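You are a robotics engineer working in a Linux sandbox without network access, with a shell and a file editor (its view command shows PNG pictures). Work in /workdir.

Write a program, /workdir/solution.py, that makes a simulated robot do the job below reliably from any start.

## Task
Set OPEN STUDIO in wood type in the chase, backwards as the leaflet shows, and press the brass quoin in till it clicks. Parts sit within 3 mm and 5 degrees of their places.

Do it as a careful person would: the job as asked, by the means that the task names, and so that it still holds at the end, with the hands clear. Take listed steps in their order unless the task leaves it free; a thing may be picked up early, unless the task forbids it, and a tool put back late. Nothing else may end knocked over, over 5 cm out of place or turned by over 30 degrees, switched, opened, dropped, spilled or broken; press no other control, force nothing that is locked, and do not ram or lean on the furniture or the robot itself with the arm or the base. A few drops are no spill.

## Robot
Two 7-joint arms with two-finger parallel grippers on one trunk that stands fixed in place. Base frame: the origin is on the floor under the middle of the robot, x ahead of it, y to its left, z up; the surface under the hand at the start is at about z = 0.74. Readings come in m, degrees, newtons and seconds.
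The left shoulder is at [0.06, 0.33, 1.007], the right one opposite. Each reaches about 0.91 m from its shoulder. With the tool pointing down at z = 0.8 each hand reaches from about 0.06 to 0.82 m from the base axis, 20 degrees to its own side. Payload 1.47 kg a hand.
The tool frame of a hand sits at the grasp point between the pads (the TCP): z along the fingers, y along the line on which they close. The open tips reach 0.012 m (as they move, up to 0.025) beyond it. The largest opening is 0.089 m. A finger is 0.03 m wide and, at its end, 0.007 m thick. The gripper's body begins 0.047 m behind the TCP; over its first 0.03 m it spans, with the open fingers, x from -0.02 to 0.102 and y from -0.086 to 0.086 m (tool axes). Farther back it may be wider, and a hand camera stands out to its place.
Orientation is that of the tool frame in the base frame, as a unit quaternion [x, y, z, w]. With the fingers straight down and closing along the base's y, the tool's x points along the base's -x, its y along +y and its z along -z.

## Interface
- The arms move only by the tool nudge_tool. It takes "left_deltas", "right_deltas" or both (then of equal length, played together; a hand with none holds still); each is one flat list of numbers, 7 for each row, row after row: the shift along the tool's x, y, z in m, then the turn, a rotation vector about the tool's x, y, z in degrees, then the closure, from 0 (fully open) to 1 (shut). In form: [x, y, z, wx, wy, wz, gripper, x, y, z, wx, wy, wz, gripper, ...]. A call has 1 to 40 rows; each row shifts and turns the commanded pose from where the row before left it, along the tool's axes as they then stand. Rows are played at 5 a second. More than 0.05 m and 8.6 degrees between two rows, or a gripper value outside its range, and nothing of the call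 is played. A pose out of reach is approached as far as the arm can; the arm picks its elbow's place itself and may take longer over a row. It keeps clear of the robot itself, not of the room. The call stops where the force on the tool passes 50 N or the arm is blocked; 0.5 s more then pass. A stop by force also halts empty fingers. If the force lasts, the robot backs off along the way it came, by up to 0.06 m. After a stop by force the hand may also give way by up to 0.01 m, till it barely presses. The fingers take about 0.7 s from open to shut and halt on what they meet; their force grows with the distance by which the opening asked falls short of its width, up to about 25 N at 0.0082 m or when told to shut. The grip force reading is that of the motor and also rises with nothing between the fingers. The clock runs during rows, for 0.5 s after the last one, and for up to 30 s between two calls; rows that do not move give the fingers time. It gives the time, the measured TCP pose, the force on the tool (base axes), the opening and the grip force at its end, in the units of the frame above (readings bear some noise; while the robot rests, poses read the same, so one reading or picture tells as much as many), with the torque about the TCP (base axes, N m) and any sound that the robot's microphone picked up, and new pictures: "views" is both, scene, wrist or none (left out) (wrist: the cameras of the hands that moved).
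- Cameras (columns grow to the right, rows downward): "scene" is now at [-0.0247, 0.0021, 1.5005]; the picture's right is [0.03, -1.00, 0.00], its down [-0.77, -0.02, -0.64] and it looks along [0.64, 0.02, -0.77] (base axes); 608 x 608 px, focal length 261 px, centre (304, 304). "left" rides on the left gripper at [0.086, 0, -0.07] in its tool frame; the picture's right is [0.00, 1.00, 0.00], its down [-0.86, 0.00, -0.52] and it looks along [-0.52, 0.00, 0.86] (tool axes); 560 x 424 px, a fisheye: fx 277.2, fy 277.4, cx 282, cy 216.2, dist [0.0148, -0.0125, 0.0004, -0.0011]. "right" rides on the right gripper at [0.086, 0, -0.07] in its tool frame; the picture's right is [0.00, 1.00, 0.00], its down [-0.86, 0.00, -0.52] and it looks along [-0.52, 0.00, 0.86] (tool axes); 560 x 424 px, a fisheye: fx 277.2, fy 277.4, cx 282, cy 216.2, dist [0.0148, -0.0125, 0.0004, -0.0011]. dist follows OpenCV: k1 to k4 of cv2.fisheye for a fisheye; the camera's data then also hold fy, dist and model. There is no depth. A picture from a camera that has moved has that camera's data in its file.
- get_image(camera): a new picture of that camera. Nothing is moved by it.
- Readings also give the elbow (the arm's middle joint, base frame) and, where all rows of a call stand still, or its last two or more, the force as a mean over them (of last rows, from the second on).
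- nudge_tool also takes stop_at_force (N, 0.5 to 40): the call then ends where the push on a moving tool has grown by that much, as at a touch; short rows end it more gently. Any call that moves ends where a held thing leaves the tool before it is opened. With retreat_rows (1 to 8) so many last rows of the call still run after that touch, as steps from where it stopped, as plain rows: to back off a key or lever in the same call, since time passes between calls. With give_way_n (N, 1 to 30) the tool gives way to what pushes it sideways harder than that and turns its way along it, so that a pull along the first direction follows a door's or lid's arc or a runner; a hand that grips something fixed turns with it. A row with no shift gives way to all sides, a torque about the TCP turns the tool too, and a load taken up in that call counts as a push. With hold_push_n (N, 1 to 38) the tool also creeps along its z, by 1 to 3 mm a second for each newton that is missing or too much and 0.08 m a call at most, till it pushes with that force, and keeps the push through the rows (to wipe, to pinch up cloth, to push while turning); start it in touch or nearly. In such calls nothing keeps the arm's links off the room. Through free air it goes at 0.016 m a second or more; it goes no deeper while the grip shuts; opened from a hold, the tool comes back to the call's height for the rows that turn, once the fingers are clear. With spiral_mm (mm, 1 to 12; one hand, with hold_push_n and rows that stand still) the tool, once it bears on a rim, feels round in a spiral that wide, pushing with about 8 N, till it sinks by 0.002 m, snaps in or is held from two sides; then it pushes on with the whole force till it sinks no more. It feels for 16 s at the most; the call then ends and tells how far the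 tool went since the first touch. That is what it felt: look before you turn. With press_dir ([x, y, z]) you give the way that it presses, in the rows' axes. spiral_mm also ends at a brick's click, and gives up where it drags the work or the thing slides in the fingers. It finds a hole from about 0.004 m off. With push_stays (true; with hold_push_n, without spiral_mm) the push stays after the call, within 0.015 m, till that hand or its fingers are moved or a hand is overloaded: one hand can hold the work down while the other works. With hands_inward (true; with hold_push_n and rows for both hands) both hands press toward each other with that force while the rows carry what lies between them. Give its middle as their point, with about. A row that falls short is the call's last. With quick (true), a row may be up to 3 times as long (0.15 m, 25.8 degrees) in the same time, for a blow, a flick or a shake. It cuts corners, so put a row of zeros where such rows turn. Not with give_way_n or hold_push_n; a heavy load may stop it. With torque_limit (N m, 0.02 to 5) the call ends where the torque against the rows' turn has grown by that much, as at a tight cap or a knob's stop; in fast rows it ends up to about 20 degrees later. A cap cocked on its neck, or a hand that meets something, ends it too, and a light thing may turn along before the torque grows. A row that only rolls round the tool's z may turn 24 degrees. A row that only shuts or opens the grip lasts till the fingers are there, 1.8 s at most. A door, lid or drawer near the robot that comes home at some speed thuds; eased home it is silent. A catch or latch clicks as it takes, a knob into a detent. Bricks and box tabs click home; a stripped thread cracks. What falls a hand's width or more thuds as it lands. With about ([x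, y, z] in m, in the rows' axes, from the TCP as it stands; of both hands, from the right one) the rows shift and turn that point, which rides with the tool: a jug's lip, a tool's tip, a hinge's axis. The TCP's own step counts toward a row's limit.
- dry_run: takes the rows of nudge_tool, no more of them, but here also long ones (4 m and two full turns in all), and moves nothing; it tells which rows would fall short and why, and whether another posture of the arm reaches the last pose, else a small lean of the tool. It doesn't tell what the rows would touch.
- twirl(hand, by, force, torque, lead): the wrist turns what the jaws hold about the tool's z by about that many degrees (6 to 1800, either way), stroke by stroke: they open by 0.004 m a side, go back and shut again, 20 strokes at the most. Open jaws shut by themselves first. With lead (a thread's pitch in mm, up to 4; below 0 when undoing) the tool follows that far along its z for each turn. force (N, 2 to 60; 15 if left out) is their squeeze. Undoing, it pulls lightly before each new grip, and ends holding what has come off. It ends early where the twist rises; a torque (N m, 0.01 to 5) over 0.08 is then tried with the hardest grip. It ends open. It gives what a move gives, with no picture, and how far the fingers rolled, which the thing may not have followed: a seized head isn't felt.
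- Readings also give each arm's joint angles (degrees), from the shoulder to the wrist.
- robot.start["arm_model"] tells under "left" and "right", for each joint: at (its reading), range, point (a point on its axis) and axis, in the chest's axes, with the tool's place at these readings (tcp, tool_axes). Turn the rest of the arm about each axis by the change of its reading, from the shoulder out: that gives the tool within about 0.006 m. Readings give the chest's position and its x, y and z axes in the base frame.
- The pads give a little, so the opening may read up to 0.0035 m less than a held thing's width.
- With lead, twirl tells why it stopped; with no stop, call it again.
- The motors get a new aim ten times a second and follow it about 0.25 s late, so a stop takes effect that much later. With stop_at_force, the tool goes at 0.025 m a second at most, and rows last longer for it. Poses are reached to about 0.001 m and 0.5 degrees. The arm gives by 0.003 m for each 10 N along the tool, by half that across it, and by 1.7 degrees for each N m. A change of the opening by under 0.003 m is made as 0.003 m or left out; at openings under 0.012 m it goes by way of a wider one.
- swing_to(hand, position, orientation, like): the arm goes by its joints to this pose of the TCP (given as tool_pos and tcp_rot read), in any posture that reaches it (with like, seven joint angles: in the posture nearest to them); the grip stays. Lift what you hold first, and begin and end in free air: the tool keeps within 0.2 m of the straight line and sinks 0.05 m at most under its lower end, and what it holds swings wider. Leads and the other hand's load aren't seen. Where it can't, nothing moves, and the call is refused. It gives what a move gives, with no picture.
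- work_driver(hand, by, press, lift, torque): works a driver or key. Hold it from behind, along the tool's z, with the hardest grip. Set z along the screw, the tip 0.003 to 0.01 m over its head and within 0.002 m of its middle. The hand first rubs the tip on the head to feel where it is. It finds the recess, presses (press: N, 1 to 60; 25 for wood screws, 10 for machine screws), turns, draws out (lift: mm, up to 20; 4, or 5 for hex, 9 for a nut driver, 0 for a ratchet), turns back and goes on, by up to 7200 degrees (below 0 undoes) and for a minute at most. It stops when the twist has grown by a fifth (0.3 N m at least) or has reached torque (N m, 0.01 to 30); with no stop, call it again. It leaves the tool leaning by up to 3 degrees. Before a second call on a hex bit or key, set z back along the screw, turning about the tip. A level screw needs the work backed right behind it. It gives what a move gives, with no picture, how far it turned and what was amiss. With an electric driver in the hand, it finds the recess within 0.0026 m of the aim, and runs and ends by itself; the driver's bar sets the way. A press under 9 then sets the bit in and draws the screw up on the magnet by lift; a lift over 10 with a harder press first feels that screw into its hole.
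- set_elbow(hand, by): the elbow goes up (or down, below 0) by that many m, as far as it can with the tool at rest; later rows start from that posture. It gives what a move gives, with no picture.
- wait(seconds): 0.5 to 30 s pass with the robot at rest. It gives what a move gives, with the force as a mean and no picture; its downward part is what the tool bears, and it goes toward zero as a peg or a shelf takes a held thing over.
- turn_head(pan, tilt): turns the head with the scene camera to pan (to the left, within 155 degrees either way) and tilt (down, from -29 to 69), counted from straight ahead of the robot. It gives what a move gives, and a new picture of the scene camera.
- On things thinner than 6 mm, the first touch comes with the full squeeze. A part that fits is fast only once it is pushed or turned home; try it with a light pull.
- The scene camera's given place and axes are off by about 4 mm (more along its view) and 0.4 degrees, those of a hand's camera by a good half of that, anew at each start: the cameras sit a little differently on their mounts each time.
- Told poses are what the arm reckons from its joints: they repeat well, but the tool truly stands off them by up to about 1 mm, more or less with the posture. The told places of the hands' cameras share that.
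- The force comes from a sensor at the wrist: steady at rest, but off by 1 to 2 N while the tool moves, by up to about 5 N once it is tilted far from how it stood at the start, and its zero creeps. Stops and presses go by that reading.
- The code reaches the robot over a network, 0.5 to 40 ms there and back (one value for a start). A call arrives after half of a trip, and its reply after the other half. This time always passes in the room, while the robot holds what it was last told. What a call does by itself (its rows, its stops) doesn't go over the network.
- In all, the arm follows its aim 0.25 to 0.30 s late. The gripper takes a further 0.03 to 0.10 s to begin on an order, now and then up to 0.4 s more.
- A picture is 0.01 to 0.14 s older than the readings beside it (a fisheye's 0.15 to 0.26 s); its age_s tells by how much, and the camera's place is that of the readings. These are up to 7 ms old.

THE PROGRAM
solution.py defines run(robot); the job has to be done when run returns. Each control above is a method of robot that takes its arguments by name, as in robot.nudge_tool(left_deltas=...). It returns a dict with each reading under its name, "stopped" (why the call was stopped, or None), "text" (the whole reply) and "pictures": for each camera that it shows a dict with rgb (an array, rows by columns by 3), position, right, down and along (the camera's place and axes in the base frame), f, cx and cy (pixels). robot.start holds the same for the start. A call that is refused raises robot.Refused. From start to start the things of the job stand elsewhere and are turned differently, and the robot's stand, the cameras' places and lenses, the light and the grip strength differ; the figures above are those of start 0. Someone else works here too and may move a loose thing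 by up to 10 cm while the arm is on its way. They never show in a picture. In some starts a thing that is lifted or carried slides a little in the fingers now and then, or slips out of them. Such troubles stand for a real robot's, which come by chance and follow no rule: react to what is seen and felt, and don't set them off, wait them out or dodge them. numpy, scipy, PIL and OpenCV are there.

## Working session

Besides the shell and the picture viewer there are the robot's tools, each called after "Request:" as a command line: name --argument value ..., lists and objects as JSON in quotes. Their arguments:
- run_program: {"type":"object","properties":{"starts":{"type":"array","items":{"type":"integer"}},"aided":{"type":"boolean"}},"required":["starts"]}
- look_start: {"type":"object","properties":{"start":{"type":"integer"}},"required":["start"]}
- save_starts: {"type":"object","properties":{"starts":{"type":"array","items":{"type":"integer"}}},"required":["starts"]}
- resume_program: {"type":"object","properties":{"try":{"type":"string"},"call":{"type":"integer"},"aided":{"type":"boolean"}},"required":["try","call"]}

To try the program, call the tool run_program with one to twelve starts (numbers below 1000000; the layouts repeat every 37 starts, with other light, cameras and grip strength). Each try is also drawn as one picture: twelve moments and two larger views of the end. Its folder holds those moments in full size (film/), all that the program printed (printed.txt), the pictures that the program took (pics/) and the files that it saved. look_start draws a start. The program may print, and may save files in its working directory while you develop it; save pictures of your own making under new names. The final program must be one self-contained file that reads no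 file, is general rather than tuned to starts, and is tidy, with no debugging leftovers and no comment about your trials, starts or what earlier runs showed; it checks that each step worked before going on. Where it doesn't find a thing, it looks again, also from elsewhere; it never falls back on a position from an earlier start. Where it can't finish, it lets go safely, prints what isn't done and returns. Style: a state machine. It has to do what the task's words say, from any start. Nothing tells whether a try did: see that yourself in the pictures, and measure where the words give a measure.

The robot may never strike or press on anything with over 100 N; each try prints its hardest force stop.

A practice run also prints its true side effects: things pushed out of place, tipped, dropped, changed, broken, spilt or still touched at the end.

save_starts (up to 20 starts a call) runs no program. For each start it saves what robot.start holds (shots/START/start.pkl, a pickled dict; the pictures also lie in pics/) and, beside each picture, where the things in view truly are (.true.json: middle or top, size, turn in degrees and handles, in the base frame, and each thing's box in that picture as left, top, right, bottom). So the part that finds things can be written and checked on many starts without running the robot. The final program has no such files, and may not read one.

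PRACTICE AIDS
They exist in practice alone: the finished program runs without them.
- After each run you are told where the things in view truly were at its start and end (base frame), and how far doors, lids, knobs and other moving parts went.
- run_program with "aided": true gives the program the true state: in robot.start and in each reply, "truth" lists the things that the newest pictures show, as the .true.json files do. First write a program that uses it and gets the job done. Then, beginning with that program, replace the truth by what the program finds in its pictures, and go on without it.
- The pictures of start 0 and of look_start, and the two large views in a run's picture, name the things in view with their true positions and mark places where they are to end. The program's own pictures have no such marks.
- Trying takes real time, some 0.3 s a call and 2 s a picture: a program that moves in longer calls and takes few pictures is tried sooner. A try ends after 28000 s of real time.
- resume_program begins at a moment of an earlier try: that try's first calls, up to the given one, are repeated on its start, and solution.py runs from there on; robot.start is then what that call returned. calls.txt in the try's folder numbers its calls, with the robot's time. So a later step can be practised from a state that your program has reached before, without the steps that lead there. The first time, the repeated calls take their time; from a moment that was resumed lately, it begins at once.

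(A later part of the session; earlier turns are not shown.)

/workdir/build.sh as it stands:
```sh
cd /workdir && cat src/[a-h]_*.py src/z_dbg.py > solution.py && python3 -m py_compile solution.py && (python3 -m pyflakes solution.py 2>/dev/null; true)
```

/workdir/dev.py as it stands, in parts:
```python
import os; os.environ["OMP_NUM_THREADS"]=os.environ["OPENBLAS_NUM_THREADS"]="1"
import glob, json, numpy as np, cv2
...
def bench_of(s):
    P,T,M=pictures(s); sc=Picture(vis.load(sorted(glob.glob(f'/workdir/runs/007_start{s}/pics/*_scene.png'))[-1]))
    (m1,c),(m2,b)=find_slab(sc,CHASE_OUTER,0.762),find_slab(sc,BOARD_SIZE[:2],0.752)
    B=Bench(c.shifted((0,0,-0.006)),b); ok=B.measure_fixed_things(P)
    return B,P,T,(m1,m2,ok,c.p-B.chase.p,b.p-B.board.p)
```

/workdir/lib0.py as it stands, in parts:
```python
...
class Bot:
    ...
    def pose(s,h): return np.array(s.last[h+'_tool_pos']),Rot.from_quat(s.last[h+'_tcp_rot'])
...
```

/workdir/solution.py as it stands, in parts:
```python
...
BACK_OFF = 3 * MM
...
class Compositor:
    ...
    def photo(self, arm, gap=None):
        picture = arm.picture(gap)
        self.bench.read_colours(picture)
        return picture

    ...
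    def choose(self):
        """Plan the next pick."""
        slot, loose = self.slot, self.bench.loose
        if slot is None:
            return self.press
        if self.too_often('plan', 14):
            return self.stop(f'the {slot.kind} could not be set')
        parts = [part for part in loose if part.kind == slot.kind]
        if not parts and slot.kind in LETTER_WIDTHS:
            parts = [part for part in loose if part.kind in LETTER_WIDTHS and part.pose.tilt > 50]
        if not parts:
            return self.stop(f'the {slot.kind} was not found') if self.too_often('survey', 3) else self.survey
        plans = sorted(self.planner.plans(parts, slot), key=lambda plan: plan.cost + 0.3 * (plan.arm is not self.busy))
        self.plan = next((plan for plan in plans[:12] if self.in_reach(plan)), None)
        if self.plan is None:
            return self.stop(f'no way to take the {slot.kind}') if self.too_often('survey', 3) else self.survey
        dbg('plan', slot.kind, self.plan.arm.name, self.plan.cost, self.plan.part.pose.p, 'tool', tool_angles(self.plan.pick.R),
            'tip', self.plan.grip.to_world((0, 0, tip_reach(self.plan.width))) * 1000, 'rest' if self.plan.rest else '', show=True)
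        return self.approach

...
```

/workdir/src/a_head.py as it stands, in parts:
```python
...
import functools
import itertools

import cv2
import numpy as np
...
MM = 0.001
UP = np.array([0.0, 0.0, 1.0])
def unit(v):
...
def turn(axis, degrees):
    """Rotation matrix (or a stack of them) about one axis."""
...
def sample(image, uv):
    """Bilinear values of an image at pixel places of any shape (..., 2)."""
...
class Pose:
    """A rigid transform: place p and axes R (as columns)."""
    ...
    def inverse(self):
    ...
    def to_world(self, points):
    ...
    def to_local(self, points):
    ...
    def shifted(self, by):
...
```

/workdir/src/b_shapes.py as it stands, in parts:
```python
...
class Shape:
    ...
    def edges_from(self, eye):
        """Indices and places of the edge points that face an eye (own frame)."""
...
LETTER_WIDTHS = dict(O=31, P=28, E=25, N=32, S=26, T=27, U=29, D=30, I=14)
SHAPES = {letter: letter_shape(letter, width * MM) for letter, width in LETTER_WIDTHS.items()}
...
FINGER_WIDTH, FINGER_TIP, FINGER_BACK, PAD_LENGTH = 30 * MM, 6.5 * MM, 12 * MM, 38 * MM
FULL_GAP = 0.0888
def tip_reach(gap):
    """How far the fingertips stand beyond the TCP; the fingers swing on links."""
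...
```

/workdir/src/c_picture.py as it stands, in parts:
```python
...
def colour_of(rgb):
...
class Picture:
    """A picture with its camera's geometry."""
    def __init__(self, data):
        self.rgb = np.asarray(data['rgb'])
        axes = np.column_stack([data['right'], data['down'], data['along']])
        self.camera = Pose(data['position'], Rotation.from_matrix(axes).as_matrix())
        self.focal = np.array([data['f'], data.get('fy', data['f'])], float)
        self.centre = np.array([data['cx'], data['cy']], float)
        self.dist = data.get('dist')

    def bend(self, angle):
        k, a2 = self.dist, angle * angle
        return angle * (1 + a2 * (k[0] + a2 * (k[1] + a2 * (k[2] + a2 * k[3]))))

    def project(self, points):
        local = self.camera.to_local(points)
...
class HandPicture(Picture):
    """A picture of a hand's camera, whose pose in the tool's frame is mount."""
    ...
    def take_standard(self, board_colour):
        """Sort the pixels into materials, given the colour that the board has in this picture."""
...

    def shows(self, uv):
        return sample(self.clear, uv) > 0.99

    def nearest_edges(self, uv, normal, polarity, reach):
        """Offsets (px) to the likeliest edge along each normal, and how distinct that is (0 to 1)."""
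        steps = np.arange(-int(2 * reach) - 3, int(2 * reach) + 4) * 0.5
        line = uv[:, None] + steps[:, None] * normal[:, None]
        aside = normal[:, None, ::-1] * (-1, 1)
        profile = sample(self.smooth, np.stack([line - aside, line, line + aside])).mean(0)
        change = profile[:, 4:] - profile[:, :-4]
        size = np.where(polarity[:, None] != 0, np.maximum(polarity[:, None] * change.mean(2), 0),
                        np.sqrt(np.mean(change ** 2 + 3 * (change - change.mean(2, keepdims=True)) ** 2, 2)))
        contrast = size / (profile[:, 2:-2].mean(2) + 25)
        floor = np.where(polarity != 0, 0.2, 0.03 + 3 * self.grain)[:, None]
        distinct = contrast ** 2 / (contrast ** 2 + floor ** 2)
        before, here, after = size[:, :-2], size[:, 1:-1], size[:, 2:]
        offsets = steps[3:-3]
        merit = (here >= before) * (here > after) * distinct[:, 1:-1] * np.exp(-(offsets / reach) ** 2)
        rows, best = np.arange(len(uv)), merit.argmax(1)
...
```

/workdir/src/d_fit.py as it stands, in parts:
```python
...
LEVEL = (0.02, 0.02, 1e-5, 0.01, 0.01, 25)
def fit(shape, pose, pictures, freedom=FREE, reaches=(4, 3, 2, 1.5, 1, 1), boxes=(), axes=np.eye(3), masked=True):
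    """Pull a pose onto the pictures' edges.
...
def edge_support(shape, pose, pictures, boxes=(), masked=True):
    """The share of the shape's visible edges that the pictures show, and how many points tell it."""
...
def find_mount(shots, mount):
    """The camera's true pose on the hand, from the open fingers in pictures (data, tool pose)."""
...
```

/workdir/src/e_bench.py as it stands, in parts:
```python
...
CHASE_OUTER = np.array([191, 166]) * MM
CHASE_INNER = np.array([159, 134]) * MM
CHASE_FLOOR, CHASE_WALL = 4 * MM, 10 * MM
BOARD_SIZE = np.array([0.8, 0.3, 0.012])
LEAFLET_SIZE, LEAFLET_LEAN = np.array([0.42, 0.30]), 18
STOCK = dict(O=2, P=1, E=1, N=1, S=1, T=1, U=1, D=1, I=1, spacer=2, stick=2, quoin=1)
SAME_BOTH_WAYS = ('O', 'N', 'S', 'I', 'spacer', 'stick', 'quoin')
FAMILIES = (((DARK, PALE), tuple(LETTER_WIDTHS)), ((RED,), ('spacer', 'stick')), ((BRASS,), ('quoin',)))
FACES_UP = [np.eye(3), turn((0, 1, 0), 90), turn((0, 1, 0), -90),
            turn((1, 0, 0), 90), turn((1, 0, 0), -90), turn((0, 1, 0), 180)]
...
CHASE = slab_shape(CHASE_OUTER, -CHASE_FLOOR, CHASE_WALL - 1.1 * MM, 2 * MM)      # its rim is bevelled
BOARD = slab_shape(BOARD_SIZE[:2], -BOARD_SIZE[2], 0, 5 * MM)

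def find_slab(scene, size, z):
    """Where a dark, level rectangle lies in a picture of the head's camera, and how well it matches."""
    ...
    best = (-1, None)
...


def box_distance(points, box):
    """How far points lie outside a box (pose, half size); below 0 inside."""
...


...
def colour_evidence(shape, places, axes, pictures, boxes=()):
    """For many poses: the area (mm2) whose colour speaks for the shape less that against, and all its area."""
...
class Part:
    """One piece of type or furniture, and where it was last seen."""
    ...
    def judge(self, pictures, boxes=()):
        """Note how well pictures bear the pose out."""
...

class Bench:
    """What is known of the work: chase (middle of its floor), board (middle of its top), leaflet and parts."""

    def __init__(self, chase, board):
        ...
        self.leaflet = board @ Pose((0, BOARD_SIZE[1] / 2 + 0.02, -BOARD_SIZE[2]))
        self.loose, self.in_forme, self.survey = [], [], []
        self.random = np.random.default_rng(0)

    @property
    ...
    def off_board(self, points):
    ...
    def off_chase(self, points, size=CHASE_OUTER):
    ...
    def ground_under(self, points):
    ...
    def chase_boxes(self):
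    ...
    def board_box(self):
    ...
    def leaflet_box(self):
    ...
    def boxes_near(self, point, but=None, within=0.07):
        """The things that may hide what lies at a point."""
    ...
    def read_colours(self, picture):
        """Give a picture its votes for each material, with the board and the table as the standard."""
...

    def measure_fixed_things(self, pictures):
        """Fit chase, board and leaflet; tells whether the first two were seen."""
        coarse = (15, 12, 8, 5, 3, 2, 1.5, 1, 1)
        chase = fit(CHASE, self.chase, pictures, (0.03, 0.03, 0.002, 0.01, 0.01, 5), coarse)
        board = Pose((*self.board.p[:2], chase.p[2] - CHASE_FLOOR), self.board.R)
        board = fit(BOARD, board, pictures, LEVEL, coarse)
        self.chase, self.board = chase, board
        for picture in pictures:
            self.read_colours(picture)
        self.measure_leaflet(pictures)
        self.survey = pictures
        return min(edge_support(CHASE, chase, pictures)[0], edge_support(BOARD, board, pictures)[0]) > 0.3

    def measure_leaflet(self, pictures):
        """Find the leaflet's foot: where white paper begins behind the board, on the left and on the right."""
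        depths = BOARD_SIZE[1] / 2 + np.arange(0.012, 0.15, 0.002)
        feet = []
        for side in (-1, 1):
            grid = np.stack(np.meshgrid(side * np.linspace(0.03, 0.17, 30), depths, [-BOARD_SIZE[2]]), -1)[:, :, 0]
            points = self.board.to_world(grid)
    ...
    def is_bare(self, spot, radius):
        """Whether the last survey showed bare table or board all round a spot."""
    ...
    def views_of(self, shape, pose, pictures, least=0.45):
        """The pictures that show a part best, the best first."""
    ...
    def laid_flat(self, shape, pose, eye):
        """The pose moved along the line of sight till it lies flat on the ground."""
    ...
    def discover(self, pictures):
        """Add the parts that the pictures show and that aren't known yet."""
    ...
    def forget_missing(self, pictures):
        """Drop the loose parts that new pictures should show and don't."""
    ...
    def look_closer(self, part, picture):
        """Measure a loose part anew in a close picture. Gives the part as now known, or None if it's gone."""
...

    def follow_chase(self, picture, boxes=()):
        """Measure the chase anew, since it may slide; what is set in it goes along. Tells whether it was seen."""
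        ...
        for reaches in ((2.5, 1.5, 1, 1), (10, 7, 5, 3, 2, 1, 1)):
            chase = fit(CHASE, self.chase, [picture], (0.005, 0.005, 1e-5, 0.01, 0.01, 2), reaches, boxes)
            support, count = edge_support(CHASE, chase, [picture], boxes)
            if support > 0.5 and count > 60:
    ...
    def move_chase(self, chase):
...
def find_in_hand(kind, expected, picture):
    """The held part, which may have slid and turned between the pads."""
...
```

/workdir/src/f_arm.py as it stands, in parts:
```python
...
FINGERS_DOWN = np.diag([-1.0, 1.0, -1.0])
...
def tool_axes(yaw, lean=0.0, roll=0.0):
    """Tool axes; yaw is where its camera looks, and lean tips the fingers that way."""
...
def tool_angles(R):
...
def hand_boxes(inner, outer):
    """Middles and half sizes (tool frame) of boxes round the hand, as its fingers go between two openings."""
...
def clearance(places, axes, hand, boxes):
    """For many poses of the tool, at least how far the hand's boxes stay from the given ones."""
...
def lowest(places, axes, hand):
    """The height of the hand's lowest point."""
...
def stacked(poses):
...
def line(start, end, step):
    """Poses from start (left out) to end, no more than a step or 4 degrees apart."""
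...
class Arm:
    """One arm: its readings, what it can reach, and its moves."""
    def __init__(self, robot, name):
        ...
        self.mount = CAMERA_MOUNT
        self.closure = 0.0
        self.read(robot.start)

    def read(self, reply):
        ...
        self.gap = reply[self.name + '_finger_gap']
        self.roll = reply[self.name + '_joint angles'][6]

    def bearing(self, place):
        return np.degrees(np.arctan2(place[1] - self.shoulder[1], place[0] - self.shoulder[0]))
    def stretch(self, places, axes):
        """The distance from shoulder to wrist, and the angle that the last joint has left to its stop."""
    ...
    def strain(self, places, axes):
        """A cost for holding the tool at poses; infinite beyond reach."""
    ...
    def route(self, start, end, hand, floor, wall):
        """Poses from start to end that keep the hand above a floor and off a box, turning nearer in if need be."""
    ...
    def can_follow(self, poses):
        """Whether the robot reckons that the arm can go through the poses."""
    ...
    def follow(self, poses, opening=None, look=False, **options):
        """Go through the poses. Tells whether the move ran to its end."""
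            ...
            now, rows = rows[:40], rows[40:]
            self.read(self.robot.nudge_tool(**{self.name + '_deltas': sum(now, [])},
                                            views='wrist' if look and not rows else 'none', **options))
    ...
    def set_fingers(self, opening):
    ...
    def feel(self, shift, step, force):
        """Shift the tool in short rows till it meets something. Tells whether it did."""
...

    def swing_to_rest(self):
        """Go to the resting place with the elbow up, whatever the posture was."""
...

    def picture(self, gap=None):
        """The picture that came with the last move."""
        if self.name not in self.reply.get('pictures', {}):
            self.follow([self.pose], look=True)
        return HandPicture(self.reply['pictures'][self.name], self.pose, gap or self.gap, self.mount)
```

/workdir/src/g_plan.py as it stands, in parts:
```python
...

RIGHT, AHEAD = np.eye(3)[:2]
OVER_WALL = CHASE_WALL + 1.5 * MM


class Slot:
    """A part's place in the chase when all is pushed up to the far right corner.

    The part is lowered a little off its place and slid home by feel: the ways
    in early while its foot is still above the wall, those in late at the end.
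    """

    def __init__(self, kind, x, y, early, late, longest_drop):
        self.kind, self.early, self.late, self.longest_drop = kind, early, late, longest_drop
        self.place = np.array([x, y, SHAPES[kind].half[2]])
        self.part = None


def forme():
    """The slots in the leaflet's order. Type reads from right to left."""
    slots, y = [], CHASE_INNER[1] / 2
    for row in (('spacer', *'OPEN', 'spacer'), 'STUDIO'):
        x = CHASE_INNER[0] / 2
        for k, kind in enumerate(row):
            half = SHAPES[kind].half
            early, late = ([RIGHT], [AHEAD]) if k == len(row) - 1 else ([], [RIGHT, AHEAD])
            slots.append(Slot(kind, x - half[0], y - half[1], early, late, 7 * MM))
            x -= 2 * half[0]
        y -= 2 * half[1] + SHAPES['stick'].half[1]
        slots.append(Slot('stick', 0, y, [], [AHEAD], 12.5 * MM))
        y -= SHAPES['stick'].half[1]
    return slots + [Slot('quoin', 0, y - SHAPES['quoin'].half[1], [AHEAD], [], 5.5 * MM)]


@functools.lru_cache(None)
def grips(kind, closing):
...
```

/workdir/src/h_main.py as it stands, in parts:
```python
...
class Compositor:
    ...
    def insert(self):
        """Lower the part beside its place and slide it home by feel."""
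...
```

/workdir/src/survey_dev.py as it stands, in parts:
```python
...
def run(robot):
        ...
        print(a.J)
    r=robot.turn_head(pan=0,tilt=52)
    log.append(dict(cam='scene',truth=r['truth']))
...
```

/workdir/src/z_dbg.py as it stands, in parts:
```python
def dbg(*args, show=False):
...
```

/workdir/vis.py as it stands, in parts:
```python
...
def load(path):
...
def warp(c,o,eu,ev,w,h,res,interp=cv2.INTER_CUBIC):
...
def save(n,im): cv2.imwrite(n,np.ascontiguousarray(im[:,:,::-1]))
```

View /tmp/a.png

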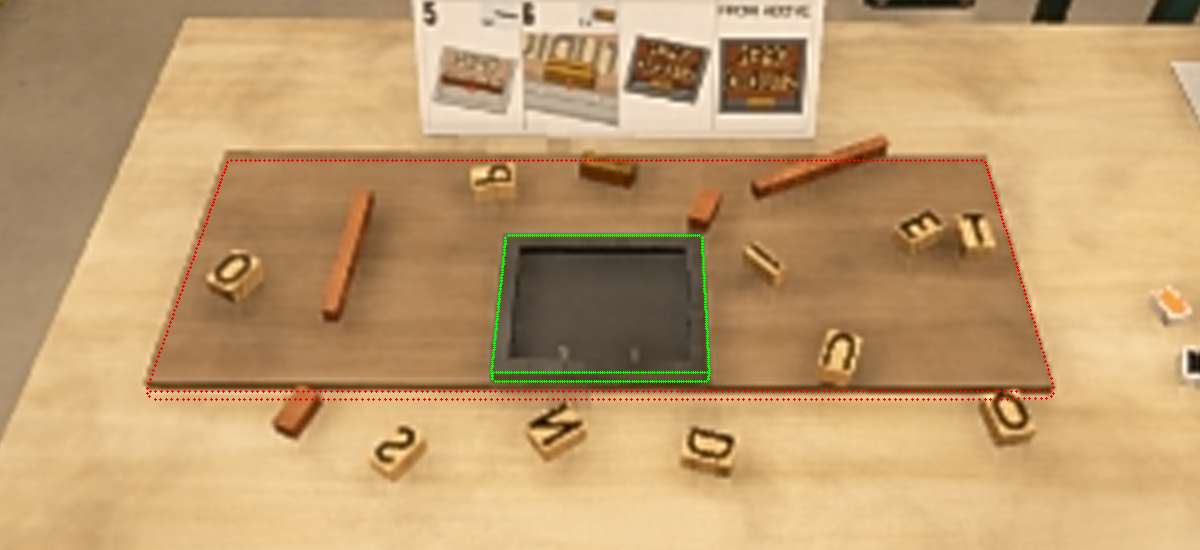

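```bash
cd /workdir && git init -q 2>/dev/null; printf 'runs\nshots\npics\nstart0\n__pycache__\n' > .gitignore; git add -A >/dev/null 2>&1; git commit -qm "first full version" 2>&1 | tail -1; cp -r src /tmp/src_v1
python3 - <<'E'
import json,glob
f=glob.glob('/workdir/shots/0/pics/*scene*.true.json')[0]
d=json.load(open(f)); print(d.keys())
for k,v in d.items():
    if isinstance(v,list):
        for t in v[:3]: print(k,t)
    else: print(k,str(v)[:300])
E
cat > /tmp/rib.py <<'E'
import sys; sys.path.insert(0,'/workdir')
from dev import *
c=vis.load('/workdir/runs/008_start10/pics/129_left.png')
im=vis.warp(c,(0.54-0.058,-0.02,0.760),(0,-1,0),(-1,0,0),1000,400,0.0001)
vis.save('/tmp/a.png',np.clip(im*1.6,0,255).astype(np.uint8))
E
python3 /tmp/rib.py
```

```text
bash: line 70: git: command not found
dict_keys(['time_s', 'things'])
time_s 0.0
things {'name': 'wooden spacer', 'centre': [0.476, 0.289, 0.749], 'size': [0.02, 0.042, 0.018], 'yaw': 68.0, 'tilt': 0, 'foot_top_z': [0.74, 0.758], 'box': [218, 319, 231, 333]}
things {'name': 'letter o type', 'centre': [0.473, -0.32, 0.752], 'size': [0.031, 0.042, 0.023], 'yaw': -79.0, 'tilt': 0, 'foot_top_z': [0.74, 0.763], 'box': [395, 325, 410, 339]}
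things {'name': 'letter p type', 'centre': [0.746, 0.142, 0.764], 'size': [0.028, 0.042, 0.023], 'yaw': -171.0, 'tilt': 0, 'foot_top_z': [0.752, 0.775], 'box': [269, 265, 280, 275]}
```

View /tmp/a.png

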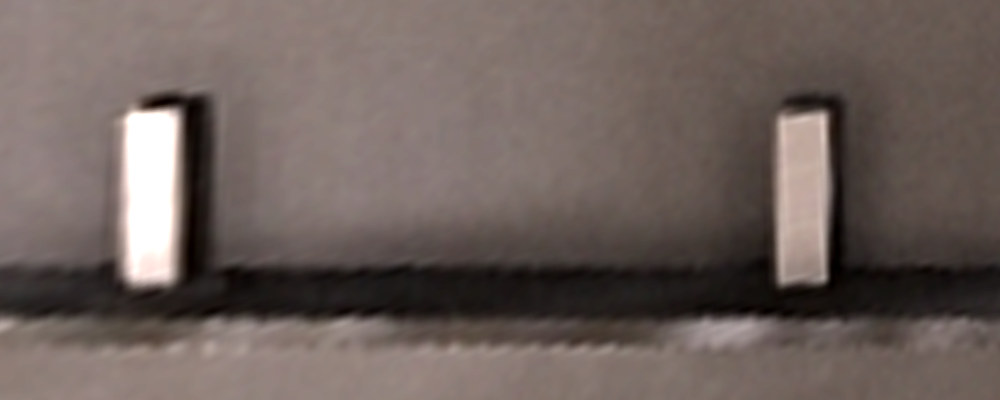

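```bash
cd /workdir && python3 - <<'E'
import re
def sub(path, old, new, count=1):
    s=open(path).read()
    assert old in s, (path, old[:60])
    open(path,'w').write(s.replace(old,new,count))

# ---- pictures
sub('src/c_picture.py', """        self.dist = data.get('dist')

""", """        self.dist = data.get('dist')
        self.clear = np.ones(self.rgb.shape[:2], np.float32)

    def shows(self, uv):
        return sample(self.clear, uv) > 0.99

""")
sub('src/c_picture.py', """    def shows(self, uv):
        return sample(self.clear, uv) > 0.99

    def nearest_edges""", "    def nearest_edges")

# ---- bench
p='src/e_bench.py'
sub(p, "STOCK = dict(O=2, P=1, E=1, N=1, S=1, T=1, U=1, D=1, I=1, spacer=2, stick=2, quoin=1)\n", "")
s=open(p).read()
a=s.index('def find_slab'); b=s.index('def box_distance')
s=s[:a]+'''def find_slab(pictures, size, z, hollow=(0, 0)):
    """Where a dark, level rectangle or frame lies in the pictures, and how well it matches."""
    step, rim = 4 * MM, 0.03
    grid = np.stack(np.meshgrid(np.arange(0.1, 1.25, step), np.arange(-0.9, 0.9, step), [z], indexing='ij'), -1)[:, :, 0]
    tone = total = 0
    for picture in pictures:
        uv = picture.project(grid)
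        colour = colour_of(sample(picture.rgb.astype(np.float32), uv))
        weight = (picture.shows(uv) + 1e-4) / np.linalg.norm(grid - picture.camera.p, axis=-1) ** 8
        tone += weight * (colour @ (0.5, 1, 1) if size[0] < 0.3 else colour[..., 0])
        total += weight
    best = (-1, None)
    for yaw in range(-120, -59, 3):
        axes = turn(UP, yaw)[:2, :2]
        reach = np.ceil(np.abs(axes) @ (size / 2 + rim) / step).astype(int)
        cells = np.abs(np.stack(np.meshgrid(*[np.arange(-n, n + 1) * step for n in reach], indexing='ij'), -1) @ axes)
        outside = (cells - size / 2).max(-1)
        counts = (outside < rim) & (2 * cells >= hollow).any(-1)
        match = np.nan_to_num(cv2.matchTemplate((tone / total).astype(np.float32), (outside > 0).astype(np.float32),
                                                cv2.TM_CCOEFF_NORMED, mask=counts.astype(np.float32)), posinf=0)
        peak = np.unravel_index(match.argmax(), match.shape)
        if match[peak] > best[0]:
            best = (match[peak], Pose(grid[tuple(peak + reach)], turn(UP, yaw)))
    return best


'''+s[b:]
a=s.index('class Bench:')
s=s[:a]+'''class Slot:
    """A part's place in the chase when all is pushed up to the far right corner.

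    The part is lowered a little off its place and slid home by feel: the ways
    in early while its foot is still above the wall, those in late at the end.
    """

    def __init__(self, kind, x, y, early, late, longest_drop):
        self.kind, self.early, self.late, self.longest_drop = kind, early, late, longest_drop
        self.place = np.array([x, y, SHAPES[kind].half[2]])
        self.part = None


def forme():
    """The slots in the leaflet's order. Type reads from right to left."""
    slots, y = [], CHASE_INNER[1] / 2
    for row in (('spacer', *'OPEN', 'spacer'), 'STUDIO'):
        x = CHASE_INNER[0] / 2
        for k, kind in enumerate(row):
            half = SHAPES[kind].half
            early, late = ([RIGHT], [AHEAD]) if k == len(row) - 1 else ([], [RIGHT, AHEAD])
            slots.append(Slot(kind, x - half[0], y - half[1], early, late, 7 * MM))
            x -= 2 * half[0]
        y -= 2 * half[1] + SHAPES['stick'].half[1]
        slots.append(Slot('stick', 0, y, [], [AHEAD], 12.5 * MM))
        y -= SHAPES['stick'].half[1]
    return slots + [Slot('quoin', 0, y - SHAPES['quoin'].half[1], [AHEAD], [], 5.5 * MM)]


'''+s[a:]
open(p,'w').write(s)
sub(p, "SAME_BOTH_WAYS =", "RIGHT, AHEAD = np.eye(3)[:2]\nSAME_BOTH_WAYS =")
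sub(p, """        self.loose, self.in_forme, self.survey = [], [], []
        self.random = np.random.default_rng(0)
""", """        self.slots, self.loose, self.survey = forme(), [], []
        self.random = np.random.default_rng(0)

    @property
    def in_forme(self):
        return [slot.part for slot in self.slots if slot.part]
""")
s=open(p).read()
a=s.index('    def measure_fixed_things'); b=s.index('    def measure_leaflet')
s=s[:a]+'''    def measure_fixed_things(self, pictures):
        """Fit chase, board and leaflet; tells whether the first two were seen."""
        match, chase = find_slab(pictures, CHASE_OUTER, self.chase.p[2] + 6 * MM, CHASE_INNER * bool(self.in_forme))
        chase = fit(CHASE, chase.shifted(-6 * MM * UP), pictures, (0.03, 0.03, 0.002, 0.01, 0.01, 5),
                    (6, 5, 4, 3, 2, 1.5, 1, 1), [part.box for part in self.in_forme])
        board = self.board if self.survey else self.board.shifted(chase.p - self.chase.p)
        board = fit(BOARD, Pose((*board.p[:2], chase.p[2] - CHASE_FLOOR), board.R), pictures, LEVEL,
                    (15, 12, 8, 5, 3, 2, 1.5, 1, 1))
        dbg('fixed', match, chase.p * 1000, chase.yaw, board.p * 1000, edge_support(CHASE, chase, pictures)[0], edge_support(BOARD, board, pictures)[0])
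        if match < 0.6 or min(edge_support(CHASE, chase, pictures)[0], edge_support(BOARD, board, pictures)[0]) < 0.3:
            return False
        self.move_chase(chase)
        self.board, self.survey = board, pictures
        for picture in pictures:
            self.read_colours(picture)
        self.measure_leaflet(pictures)
        return True

'''+s[b:]
sub_='''    def follow_chase(self'''
a=s.index(sub_)
s=s[:a]+'''    # ---- the forme

    def find_seated(self, slot, pictures):
        """A slot's part as the pictures show it, standing on the chase's floor near where it was."""
        shape, was = slot.part.shape, self.chase.inverse() @ slot.part.pose
        boxes = self.boxes_near(slot.part.pose.p, but=slot.part, within=0.1)
        steps = np.array(list(itertools.product(np.arange(-8, 7, 2) * MM, np.arange(-10, 7, 2) * MM, (-6, -3, 0, 3, 6))))
        steps[:, 2] *= min(1, 0.03 / shape.half[0])
        places, axes = was.p + steps * (1, 1, 0), turn(UP, steps[:, 2]) @ was.R
        inside = (np.abs(places) + np.abs(axes) @ shape.half)[:, :2] < CHASE_INNER / 2 + 2 * MM
        places, axes = self.chase.to_world(places), self.chase.R @ axes
        evidence = colour_evidence(shape, places, axes, pictures, boxes)[0] - 1e4 * ~inside.all(1)
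        starts = [slot.part.pose] + [Pose(places[k], axes[k]) for k in np.argsort(-evidence)[:2]]
        freedom = (0.4 * MM if slot.kind == 'stick' else 2 * MM, 2 * MM, 1e-5, 0.01, 0.01, 3)
        parts = [Part(slot.kind, fit(shape, start, pictures, freedom, (1.5, 1.5, 1, 1), boxes, self.chase.R))
                 .judge(pictures, boxes) for start in starts]
        parts[0].evidence *= 1.1
        return max(parts, key=lambda part: part.merit)

    def review_forme(self, pictures):
        """Measure the set parts anew. Gives the slots whose parts are in doubt."""
        doubts = []
        for slot in self.slots:
            views = slot.part and self.views_of(slot.part.shape, slot.part.pose, pictures)
            if not views:
                doubts += [slot] if slot.part and not slot.part.confirmed else []
                continue
            part = self.find_seated(slot, views)
            local = self.chase.inverse() @ part.pose
            dbg('  forme', slot.kind, (local.p - slot.place)[:2] * 1000, (local.yaw + 90) % 180 - 90, part.colour, part.edges, show=not slot.part.confirmed)
            if part.confirmed:
                slot.part = part
            elif part.colour < -0.1 or not slot.part.confirmed:
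                doubts.append(slot)
        return doubts

'''+s[a:]
open(p,'w').write(s)

# ---- planner
p='src/g_plan.py'
s=open(p).read()
a=s.index('RIGHT, AHEAD ='); b=s.index('@functools.lru_cache')
s=s[:a]+s[b:]
open(p,'w').write(s)
E
grep -n "def \|^class " src/g_plan.py | head -30
```

```text
6:def grips(kind, closing):
29:def carried(pose, places, axes):
34:def lean_of(axes):
38:class Plan:
41:    def __init__(self, cost, arm, part, grip, opening, rest=None):
47:    def pick(self):
51:    def hover(self):
55:class Planner:
60:    def __init__(self, bench, arms):
63:    def obstacles(self, near, but=None):
71:    def reach_cost(self, arm, places, axes, rise=0.045):
74:    def pick_costs(self, arm, part, width, places, axes, cost):
91:    def drops(self, slot, target, places, axes, longest):
106:    def targets(self, slot):
111:    def set_costs(self, arm, slot, target, places, axes):
114:    def direct(self, part, slot):
136:    def free_spots(self, part, slot):
157:    def rests(self, arm, part, grip, roll, spots, spot_costs):
174:    def rolls(self, part, closing):
188:    def by_stages(self, part, slot):
217:    def plans(self, parts, slot):
```

```bash
cd /workdir && cat > src/g_plan.py <<'E'


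# ---------------------------------------------------------------- planning

@functools.lru_cache(None)
def grips(kind, closing):
    """Ways to hold a part across one of its axes: the tool's places and axes in the part's frame, and a cost."""
    shape = SHAPES[kind]
    across, other, high = np.eye(3)[[(0, 1, 2), (1, 0, 2), (2, 0, 1)][closing], ]
    side, top, foot = shape.half @ other, shape.half @ high - shape.relief * high[2], -shape.half @ high
    offsets = np.arange(-7, 8) * 8 * MM if kind == 'stick' else np.arange(-9, 10) * 2 * MM
    angle, offset, height = (v.ravel() for v in np.meshgrid(
        np.arange(-180, 180, 7.5), offsets, np.arange(top - 1 * MM, foot, -1.5 * MM)))
    down = turn(across, angle) @ -high
    edge = np.cross(across, down)
    tips = np.outer(offset, other) + np.outer(height, high)
    x, z = (v.ravel() * MM for v in np.meshgrid(np.arange(-14, 15, 2), np.arange(0.25, 14, 0.5)))
    aside, up = ((tips @ way)[:, None] + np.outer(edge @ way, x) - np.outer(down @ way, z) for way in (other, high))
    touching = (np.abs(aside) < side) & (up > foot) & (up < top)
    bite = touching.sum(1) / (min(FINGER_WIDTH, 2 * side) / MM)
    lopsided = np.abs((aside * touching).sum(1)) / np.maximum(touching.sum(1), 1) / MM
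    cost = (0.35 * np.maximum(9 - bite, 0) + 4 * np.maximum(4.5 - bite, 0) + 0.03 * np.abs(bite - 10)
            + 0.02 * lopsided + 0.01 * np.abs(offset) / MM + 0.05 * np.maximum(np.abs(offset) / MM - 30, 0))
    keep = bite > 3.4
    places = (tips - tip_reach(2 * shape.half[closing]) * down)[keep]
    axes = np.stack([edge, np.broadcast_to(across, edge.shape), down], -1)[keep]
    return np.vstack([places] * 2), np.vstack([axes, axes * (-1, -1, 1)]), np.tile(cost[keep], 2)


def carried(pose, places, axes):
    """Tool poses in the world, from poses in a part's frame."""
    return pose.to_world(places), pose.R @ axes


def lean_of(axes):
    return np.degrees(np.arccos(np.clip(-axes[..., 2, 2], -1, 1)))


class Plan:
    """One pick: the arm, its grip in the part's frame, the fingers' opening, and the part's goal.

    The goal is the part's slot if final, else a place from which it's taken
    anew. The stance is how the part is turned as the fingers close on it.
    """

    def __init__(self, cost, arm, part, grip, opening, goal, final, stance=Pose((0, 0, 0))):
        self.cost, self.arm, self.part, self.grip, self.opening = cost, arm, part, grip, opening
        self.goal, self.final, self.stance = goal, final, stance
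        self.width = 2 * np.abs(grip.R[:, 1]) @ part.shape.half

    @property
    def pick(self):
        return self.part.pose @ self.stance @ self.grip

    @property
    def hover(self):
        return self.pick @ Pose((0, 0, -0.06))

    @property
    def manner(self):
        """What sets this plan apart from others for the same part."""
        return self.arm.name, self.final, tuple(np.round(self.pick.R[:2, 1]))


class Planner:
    """Chooses arm and grip so that the hand reaches and touches nothing but the part."""

    RELEASE = 6 * MM

    def __init__(self, bench, arms):
        self.bench, self.arms = bench, arms

    def obstacles(self, near, but=None, in_forme=None):
        bench = self.bench
        leaflet, half = bench.leaflet_box()
        boxes = [part.box for part in bench.loose if part is not but] + bench.chase_boxes()
        boxes += [part.box for part in bench.in_forme] if in_forme is None else in_forme
        boxes = [box for box in boxes if box_distance(near, box) < 0.22]
        return boxes + [bench.board_box(), (leaflet, half + 5 * MM),
                        (Pose((0, 0, bench.table_z - 1)), np.array([5, 5, 1]))]

    def reach_cost(self, arm, places, axes, rise=0.045):
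        return np.maximum(arm.strain(places, axes), arm.strain(places + rise * UP, axes)) + 0.03 * lean_of(axes)

    def pick_costs(self, arm, part, width, places, axes, cost):
        """Add what it costs to take a part by these grips. Gives the costs and the fingers' openings."""
        places, axes = carried(part.pose, places, axes)
        hover = places - 0.06 * axes[:, :, 2]
        cost = np.where(lean_of(axes) < 62, cost + np.maximum(self.reach_cost(arm, places, axes),
                                                              arm.strain(hover, axes)), np.inf)
        fit_for = np.flatnonzero(np.isfinite(cost))
        boxes = self.obstacles(part.pose.p, but=part)
        extra, opening = np.full(len(cost), np.inf), np.zeros(len(cost))
        for spare, penalty in ((14 * MM, 0), (7 * MM, 0.8)):
            room = clearance(places[fit_for], axes[fit_for], hand_boxes(width, width + spare), boxes)
            price = np.where(room > 1 * MM, penalty + 0.6 * np.maximum(3.5 - room / MM, 0), np.inf)
            better = fit_for[price < extra[fit_for]]
            extra[better], opening[better] = price[price < extra[fit_for]], width + spare
            fit_for = fit_for[price > 0.8]
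        return cost + extra, opening

    # ---- straight into the slot

    def drops(self, slot, target, places, axes, longest, margin):
        """For each grip, the least height above the floor at which the part can be let go in its slot."""
        bench, width = self.bench, 2 * SHAPES[slot.kind].half[1]
        hand = hand_boxes(width, width + self.RELEASE)
        packed = [(bench.chase @ Pose(other.place), other.part.shape.half + (margin, 0, 0))
                  for other in bench.slots if other.part]
        boxes = [box for box in self.obstacles(target.p, in_forme=packed) if box_distance(target.p, box) < 0.14]
        places, axes = carried(target, places, axes)
        drop, waiting = np.full(len(places), np.inf), np.arange(len(places))
        for height in np.arange(0.8 * MM, longest, 0.6 * MM):
            room = np.min([clearance(places[waiting] + bench.chase.R @ way + height * UP, axes[waiting], hand, boxes)
                           for way in (0 * UP, -sum(slot.early + slot.late) * BACK_OFF)], 0)
            drop[waiting[room > 1.4 * MM]] = height
            waiting = waiting[room <= 1.4 * MM]
        return drop

    def targets(self, slot):
        """The part's pose in its slot; two if it looks the same either way round."""
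        return [self.bench.chase @ Pose(slot.place, turn(UP, yaw))
                for yaw in ((0, 180) if slot.kind in SAME_BOTH_WAYS else (0,))]

    def direct(self, part, slot):
        """Plans that take a part straight to its slot."""
        places, axes, cost = grips(part.kind, 1)
        upright = lean_of(axes) < 40
        places, axes, cost = places[upright], axes[upright], cost[upright]
        plans = []
        for arm in self.arms if part.pose.tilt < 50 else ():
            pick, opening = self.pick_costs(arm, part, 2 * part.shape.half[1], places, axes, cost)
            for target in self.targets(slot):
                total = pick + self.reach_cost(arm, *carried(target, places, axes), rise=0.035)
                chosen = np.flatnonzero(total < min(total.min() + 6, 99))
                drop = self.drops(slot, target, places[chosen], axes[chosen], slot.longest_drop + 0.5 * MM, 1 * MM)
                total = total[chosen] + 0.2 * drop / MM - 0.15 * slot.longest_drop / MM
                for flip in (-1, 1):
                    some = np.flatnonzero(np.isfinite(total) & (axes[chosen, 1, 1] * flip > 0))
                    if len(some):
                        k = chosen[some[total[some].argmin()]]
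                        plans.append(Plan(total[some].min(), arm, part, Pose(places[k], axes[k]), opening[k], target, True))
        return plans

    # ---- by way of a free spot

    def free_spots(self, part, slot):
        """Spots with room for a part, a cost for each, and the yaws in which it may lie there.

        A stick on its side can't be stood up in the fingers: it's laid over
        the board's near edge, from where it rolls a quarter turn onto the table.
        """
        bench, radius = self.bench, np.linalg.norm(part.shape.half[:2])
        on_edge = part.kind == 'stick' and part.pose.tilt > 45
        depths = [-BOARD_SIZE[1] / 2 - 2.5 * MM] if on_edge else np.arange(-0.33, 0.1, 0.03)
        spots = bench.board.to_world(np.stack(np.meshgrid(np.arange(-0.36, 0.37, 0.03), depths, [0]), -1).reshape(-1, 3))
        if on_edge:
            room = np.minimum(bench.off_chase(spots), BOARD_SIZE[0] / 2 + 0.03 - np.abs(bench.board.to_local(spots)[:, 0]))
        else:
            spots[:, 2] = bench.ground_under(spots)
            room = np.minimum(np.abs(bench.off_board(spots)) + 0.02, bench.off_chase(spots))
        room -= radius
        for other in bench.loose:
            if other is not part:
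                room = np.minimum(room, box_distance(spots, other.box) - min(radius, 0.03))
        keep = [k for k in np.flatnonzero(room > 0.03) if bench.is_bare(spots[k], radius + 0.02)]
        spots, room = spots[keep], room[keep]
        target = bench.chase.to_world(slot.place)
        costs = []
        for arm in self.arms:
            there, here = (arm.stretch(p + 0.07 * UP, FINGERS_DOWN)[0] for p in (target, spots))
            costs.append(30 * max(there - 0.6, 0) + 30 * np.maximum(here - 0.55, 0) + 20 * np.maximum(0.3 - here, 0))
        cost = np.min(costs, 0)
        yaws = bench.board.yaw + np.arange(0, 360, 180 if on_edge else 20)
        return spots, cost - cost.min(initial=99) + 25 * np.maximum(0.06 - room, 0), yaws

    def rests(self, arm, part, grip, posture, free_spots):
        """The best pose in which to lay a held part down, with its axes as in posture but for a yaw: (cost, pose)."""
        spots, spot_costs, yaws = free_spots
        width = 2 * np.abs(grip.R[:, 1]) @ part.shape.half
        turned = turn(UP, yaws) @ posture
        height = np.abs(posture[2]) @ part.shape.half + 0.7 * MM
        which, way = (v.ravel() for v in np.meshgrid(np.arange(len(spots)), np.arange(len(turned))))
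        places, axes = spots[which] + height * UP + turned[way] @ grip.p, turned[way] @ grip.R
        now = part.pose.R @ grip.R
        cost = (spot_costs[which] + self.reach_cost(arm, places, axes) + 2 * np.linalg.norm(places - part.pose.p, axis=1)
                + 0.1 * (3 - np.einsum('nij,ij->n', axes, now)))
        others = [other.box for other in self.bench.loose if other is not part]
        cost[clearance(spots[which] + height * UP, turned[way], (np.zeros((1, 3)), part.shape.half[None]), others) < 0.025] = np.inf
        for k in np.argsort(cost)[:60]:
            if np.isfinite(cost[k]) and clearance(places[[k]], axes[[k]], hand_boxes(width, width + 0.014),
                                                  self.obstacles(places[k], but=part))[0] > 2 * MM:
                return cost[k], Pose(spots[which[k]] + height * UP, turned[way[k]])
        return np.inf, None

    @staticmethod
    def postures(part, closing):
        """Axes with which a part that is held across one of them may be laid down, and a cost for what it then needs."""
        up = part.pose.R[2]
        if abs(up[closing]) > 0.72 or part.shape.half[closing] > FULL_GAP / 2:
            return []
        if closing == 2:
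            return [(max(FACES_UP[1:5], key=lambda R: R[2] @ up), 12)]
        rolls = [(roll, 0.05 * abs(roll)) for roll in (0, 10, -10, 20, -20)]
        if part.kind != 'stick' and up[2] < 0.7:
            rolls += [(side * roll, (3 if up[2] < -0.7 else 9) + 0.05 * (roll - 90) + 2 * (closing == 0))
                      for side in (-1, 1) for roll in (90, 100, 110)]
        if up[2] < -0.7:
            rolls.append((180, 12))
        return [(turn(np.eye(3)[closing], roll), cost) for roll, cost in rolls]

    @staticmethod
    def stances(part):
        """A stick can be taken with the hand tipped a little to either side of it, at a cost."""
        for roll in (0, 12, -12, 24, -24) if part.kind == 'stick' else (0,):
            R = turn(RIGHT, roll)
            up = part.pose.R[2]
            yield Pose(up * ((np.abs(up @ R) - np.abs(up)) @ part.shape.half), R), 0.15 * abs(roll)

    def by_stages(self, part, slot):
        """Plans that lay a part down where it's easier to take, and face up if it can be done."""
        spots = self.free_spots(part, slot)
        plans = []
        for closing, arm, (stance, stance_cost) in itertools.product(range(3), self.arms, self.stances(part)):
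            postures = self.postures(part, closing)
            if not postures or not len(spots[0]):
                continue
            places, axes, cost = grips(part.kind, closing)
            width = 2 * part.shape.half[closing]
            pick, opening = self.pick_costs(arm, part, width, *carried(stance, places, axes), cost + stance_cost)
            options = []
            for n, (R, posture_cost) in enumerate(postures):
                laid = carried(Pose(UP * (np.abs(R[2]) @ part.shape.half), R), places, axes)
                fine = (lowest(*laid, hand_boxes(width, width + 0.014)) > 2.5 * MM) & (lean_of(laid[1]) < 62)
                total = np.where(fine, pick + posture_cost, np.inf)
                for flip in (-1, 1):
                    ranked = np.where(axes[:, closing, 1] * flip > 0, total + 0.03 * lean_of(laid[1]), np.inf)
                    k = ranked.argmin()
                    options.append((ranked[k], total[k], k, n))
            for rank, total, k, n in sorted(options)[:4]:
                if np.isfinite(rank):
                    grip = Pose(places[k], axes[k])
                    extra, rest = self.rests(arm, part, grip, postures[n][0], spots)
                    if rest is not None:
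                        plans.append(Plan(total + extra + 5, arm, part, grip, opening[k], rest, False, stance))
        return plans

    def plans(self, parts, slot, good_enough):
        """Plans for filling a slot with one of the parts: by stages too, unless a direct one is good enough."""
        plans = [plan for part in parts for plan in self.direct(part, slot)]
        if min((plan.cost for plan in plans), default=np.inf) > good_enough:
            plans += [plan for part in parts for plan in self.by_stages(part, slot)]
        return plans
E
python3 - <<'E'
def sub(path, old, new, count=1):
    s=open(path).read()
    assert old in s, (path, old[:60])
    open(path,'w').write(s.replace(old,new,count))
sub('/workdir/src/e_bench.py','RIGHT, AHEAD = np.eye(3)[:2]\n','RIGHT, AHEAD = np.eye(3)[:2]\nBACK_OFF = 3 * MM\n')
sub('/workdir/src/f_arm.py',"""        self.closure = 0.0
        self.read""","""        self.closure = 0.0
        self.clicks = 0
        self.read""")
sub('/workdir/src/f_arm.py',"""        self.roll = reply[self.name + '_joint angles'][6]
""","""        self.roll = reply[self.name + '_joint angles'][6]
        self.clicks += len(re.findall(r'heard:.*(?:snap|click)', reply.get('text', '')))
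""")
sub('/workdir/src/a_head.py','import itertools\n','import itertools\nimport re\n')
E
cat > src/h_main.py <<'E'


# ------------------------------------------------------- the state machine

TOUCH = 2.5         # N; the chase slides at about twice that
OVER_WALL = CHASE_WALL + 1.5 * MM


class Compositor:
    """Each state is a method that does one step and returns the next state."""

    def __init__(self, robot):
        self.robot = robot
        self.arms = [Arm(robot, 'left'), Arm(robot, 'right')]
        self.bench = self.planner = None
        self.busy = None            # the arm that is over the bench
        self.plan = None
        self.held = None            # the held part's pose in the tool's frame
        self.spot = None            # where to look for a part that has gone astray
        self.surveys = 0
        self.tries = collections.Counter()
        self.trouble = None

    def run(self):
        state = self.find_chase
        while state:
            dbg_state(self, state)
            try:
                state = state()
            except self.robot.Refused as refusal:
                dbg('refused', str(refusal), show=True)
                state = self.after_refusal(state, refusal)

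    def after_refusal(self, state, refusal):
        if state == self.withdraw or not self.bench or self.too_often('refusal', 3):
            print('Not done: the robot refused a move:', refusal)
            return None
        return self.set_aside if self.held else self.choose

    @property
    def slot(self):
        """The first empty slot."""
        return next((slot for slot in self.bench.slots if slot.part is None), None)

    def too_often(self, what, limit):
        """Count a try at something for the present slot."""
        self.tries[self.slot, what] += 1
        return self.tries[self.slot, what] > limit

    def stop(self, trouble):
        self.trouble = trouble
        return self.withdraw

    # ---- moving about

    def hand_of(self, arm):
        """The boxes of a hand, with what it holds."""
        middles, halves = hand_boxes(arm.gap, arm.gap)
        if self.held is None:
            return middles, halves
        return np.vstack([middles, self.held.p]), np.vstack([halves, np.abs(self.held.R) @ self.plan.part.shape.half])

    def way(self, arm, start, end):
        floor = self.bench.chase.p[2] + (0.038 if self.held else 0.05)
        return arm.route(start, end, self.hand_of(arm), floor, self.bench.leaflet_box())

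    def travel(self, arm, end, opening=None, look=False):
        """Take a hand to a pose above the bench, with the other one out of the way."""
        self.make_way(arm)
        self.busy = arm
        return arm.follow(self.way(arm, arm.pose, end), opening, look)

    def make_way(self, arm=None):
        """Take the hand that is over the bench to its resting place, unless it's the given one."""
        if self.busy not in (None, arm):
            self.busy.follow(self.way(self.busy, self.busy.pose, self.busy.rest), FULL_GAP)
            self.busy = None

    def photo(self, arm, gap=None):
        picture = arm.picture(gap)
        self.bench.read_colours(picture)
        return picture

    def back_out(self, arm, look=False, aside=0.0):
        """Draw the fingers out along their length, then aside to bring the camera over the place."""
        poses = [arm.pose @ Pose((0, 0, -d)) for d in (0.003, 0.012, 0.03, 0.058)]
        if aside:
            poses += line(poses[-1], poses[-1].shifted(0.015 * UP - aside * unit(arm.pose.R[:, 0] * (1, 1, 0))), 0.03)
        arm.follow(poses, look=look)

    def view_of(self, arm, spot, distance=0.25, side_on=0):
        """A pose from which a hand's camera looks down at a spot."""
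        bearing = arm.bearing(spot)
        yaw = 0 if -arm.side * bearing > 25 else bearing + 25 * arm.side
        yaw += arm.side * side_on
        for tip in range(0, 50, 5):
            tipped = turn(turn(UP, bearing) @ (0, -1, 0), tip)
            R = tipped @ tool_axes(yaw)
            pose = Pose(spot - distance * tipped @ tool_axes(yaw, 18)[:, 2] - R @ arm.mount.p, R)
            if (arm.stretch(pose.p, R)[0] < 0.62
                    and clearance(*stacked([pose]), self.hand_of(arm), [self.bench.leaflet_box()])[0] > 0.03):
                break
        return pose

    # ---- states: finding things

    def find_chase(self):
        for arm in self.arms:
            arm.swing_to_rest()
        for pan, tilt in ((0, 52), (20, 45), (-20, 45), (0, 65)):
            scene = [Picture(self.robot.turn_head(pan=pan, tilt=tilt)['pictures']['scene'])]
            match, chase = find_slab(scene, CHASE_OUTER, 0.762)
            if match > 0.6:
                board = find_slab(scene, BOARD_SIZE[:2], 0.752)[1]
                self.bench = Bench(chase.shifted(-0.006 * UP), board)
                self.planner = Planner(self.bench, self.arms)
                return self.survey
        return self.stop('the chase was not found')

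    def survey(self):
        """Both hands photograph the bench, each time from other places."""
        bench, again = self.bench, self.surveys % 3
        self.surveys += 1
        depths = ((-0.125, 0.035), (-0.2, 0.09), (-0.26, -0.06))[again]
        widths = ((0.40, 0.24, 0.08), (0.48, 0.32, 0.16, 0), (0.44, 0.26, 0.08))[again]
        spots = [(x, depths[0]) for x in widths] + [(x, depths[1]) for x in widths[::-1]]
        pictures = []
        for arm in sorted(self.arms, key=lambda arm: arm is not self.busy):
            shots = []
            for x, y in spots:
                spot = bench.board.to_world((-arm.side * x, y, 0))
                self.travel(arm, self.view_of(arm, spot, side_on=(0, 130, 65)[again]), FULL_GAP, look=True)
                shots.append(arm.shot())
            if self.surveys == 1:
                mount, support = find_mount(shots, arm.mount)
                arm.mount = mount if support > 0.4 else arm.mount
                dbg('mount', mount.p * 1000, support)
            pictures += [HandPicture(data, pose, FULL_GAP, arm.mount) for data, pose in shots]
        if not bench.measure_fixed_things(pictures):
            return self.stop('the chase or its board could not be measured') if self.too_often('chase', 2) else self.survey
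        bench.loose = []
        bench.discover(pictures)
        dbg('chase', bench.chase.p, 'found', ' '.join(part.kind + ('/%.0f' % part.pose.tilt if part.pose.tilt > 1 else '') for part in bench.loose), show=True)
        return self.choose

    def look_around(self):
        """Look at a spot from two sides, for a part that has gone astray there."""
        bench = self.bench
        spot = np.append(self.spot[:2], bench.board.p[2])
        arm = min(self.arms, key=lambda arm: np.linalg.norm(spot - arm.shoulder) + 0.15 * (arm is not self.busy))
        pictures = []
        for side_on in (30, 120):
            self.travel(arm, self.view_of(arm, spot, 0.21, side_on), FULL_GAP, look=True)
            pictures.append(self.photo(arm))
        if bench.off_chase(spot) < 0.03:
            if not bench.follow_chase(pictures) and not self.too_often('chase', 2):
                return self.survey
            for slot in bench.review_forme(pictures):
                slot.part = None
        bench.forget_missing(pictures)
        bench.discover(pictures)
        dbg('around', ' '.join(part.kind + ('/%.0f' % part.pose.tilt if part.pose.tilt > 1 else '') for part in bench.loose), show=True)
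        return self.choose

    def choose(self):
        """Plan the next pick."""
        slot, bench = self.slot, self.bench
        if slot is None:
            return self.press
        if self.too_often('plan', 20):
            return self.stop(f'the {slot.kind} could not be set')
        parts = [part for part in bench.loose if part.kind == slot.kind]
        if not parts and slot.kind in LETTER_WIDTHS:
            parts = [part for part in bench.loose if part.kind in LETTER_WIDTHS and part.pose.tilt > 50]
        if not parts:
            return self.stop(f'the {slot.kind} was not found') if self.too_often('survey', 3) else self.survey
        strays = [part for part in bench.loose if bench.off_chase(part.pose.p) < 0.01]
        parts = [part for part in parts if part in strays] or parts
        in_the_way = [part for part in strays if part not in parts]
        near = [part for part in bench.loose if part not in parts
                and min(box_distance(part.pose.p, other.box) for other in parts) < 0.06]
        self.plan = (self.best_plan([plan for part in in_the_way for plan in self.planner.by_stages(part, slot)])
                     or self.best_plan(self.planner.plans(parts, slot, 5 - self.tries[slot, 'plan'] // 4 * 5))
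                     or self.best_plan([plan for part in near for plan in self.planner.by_stages(part, slot)]))
        if self.plan is None:
            return self.stop(f'no way to take the {slot.kind}') if self.too_often('survey', 3) else self.survey
        dbg('plan', self.plan.part.kind, self.plan.arm.name, self.plan.cost, self.plan.part.pose.p, 'tool', tool_angles(self.plan.pick.R),
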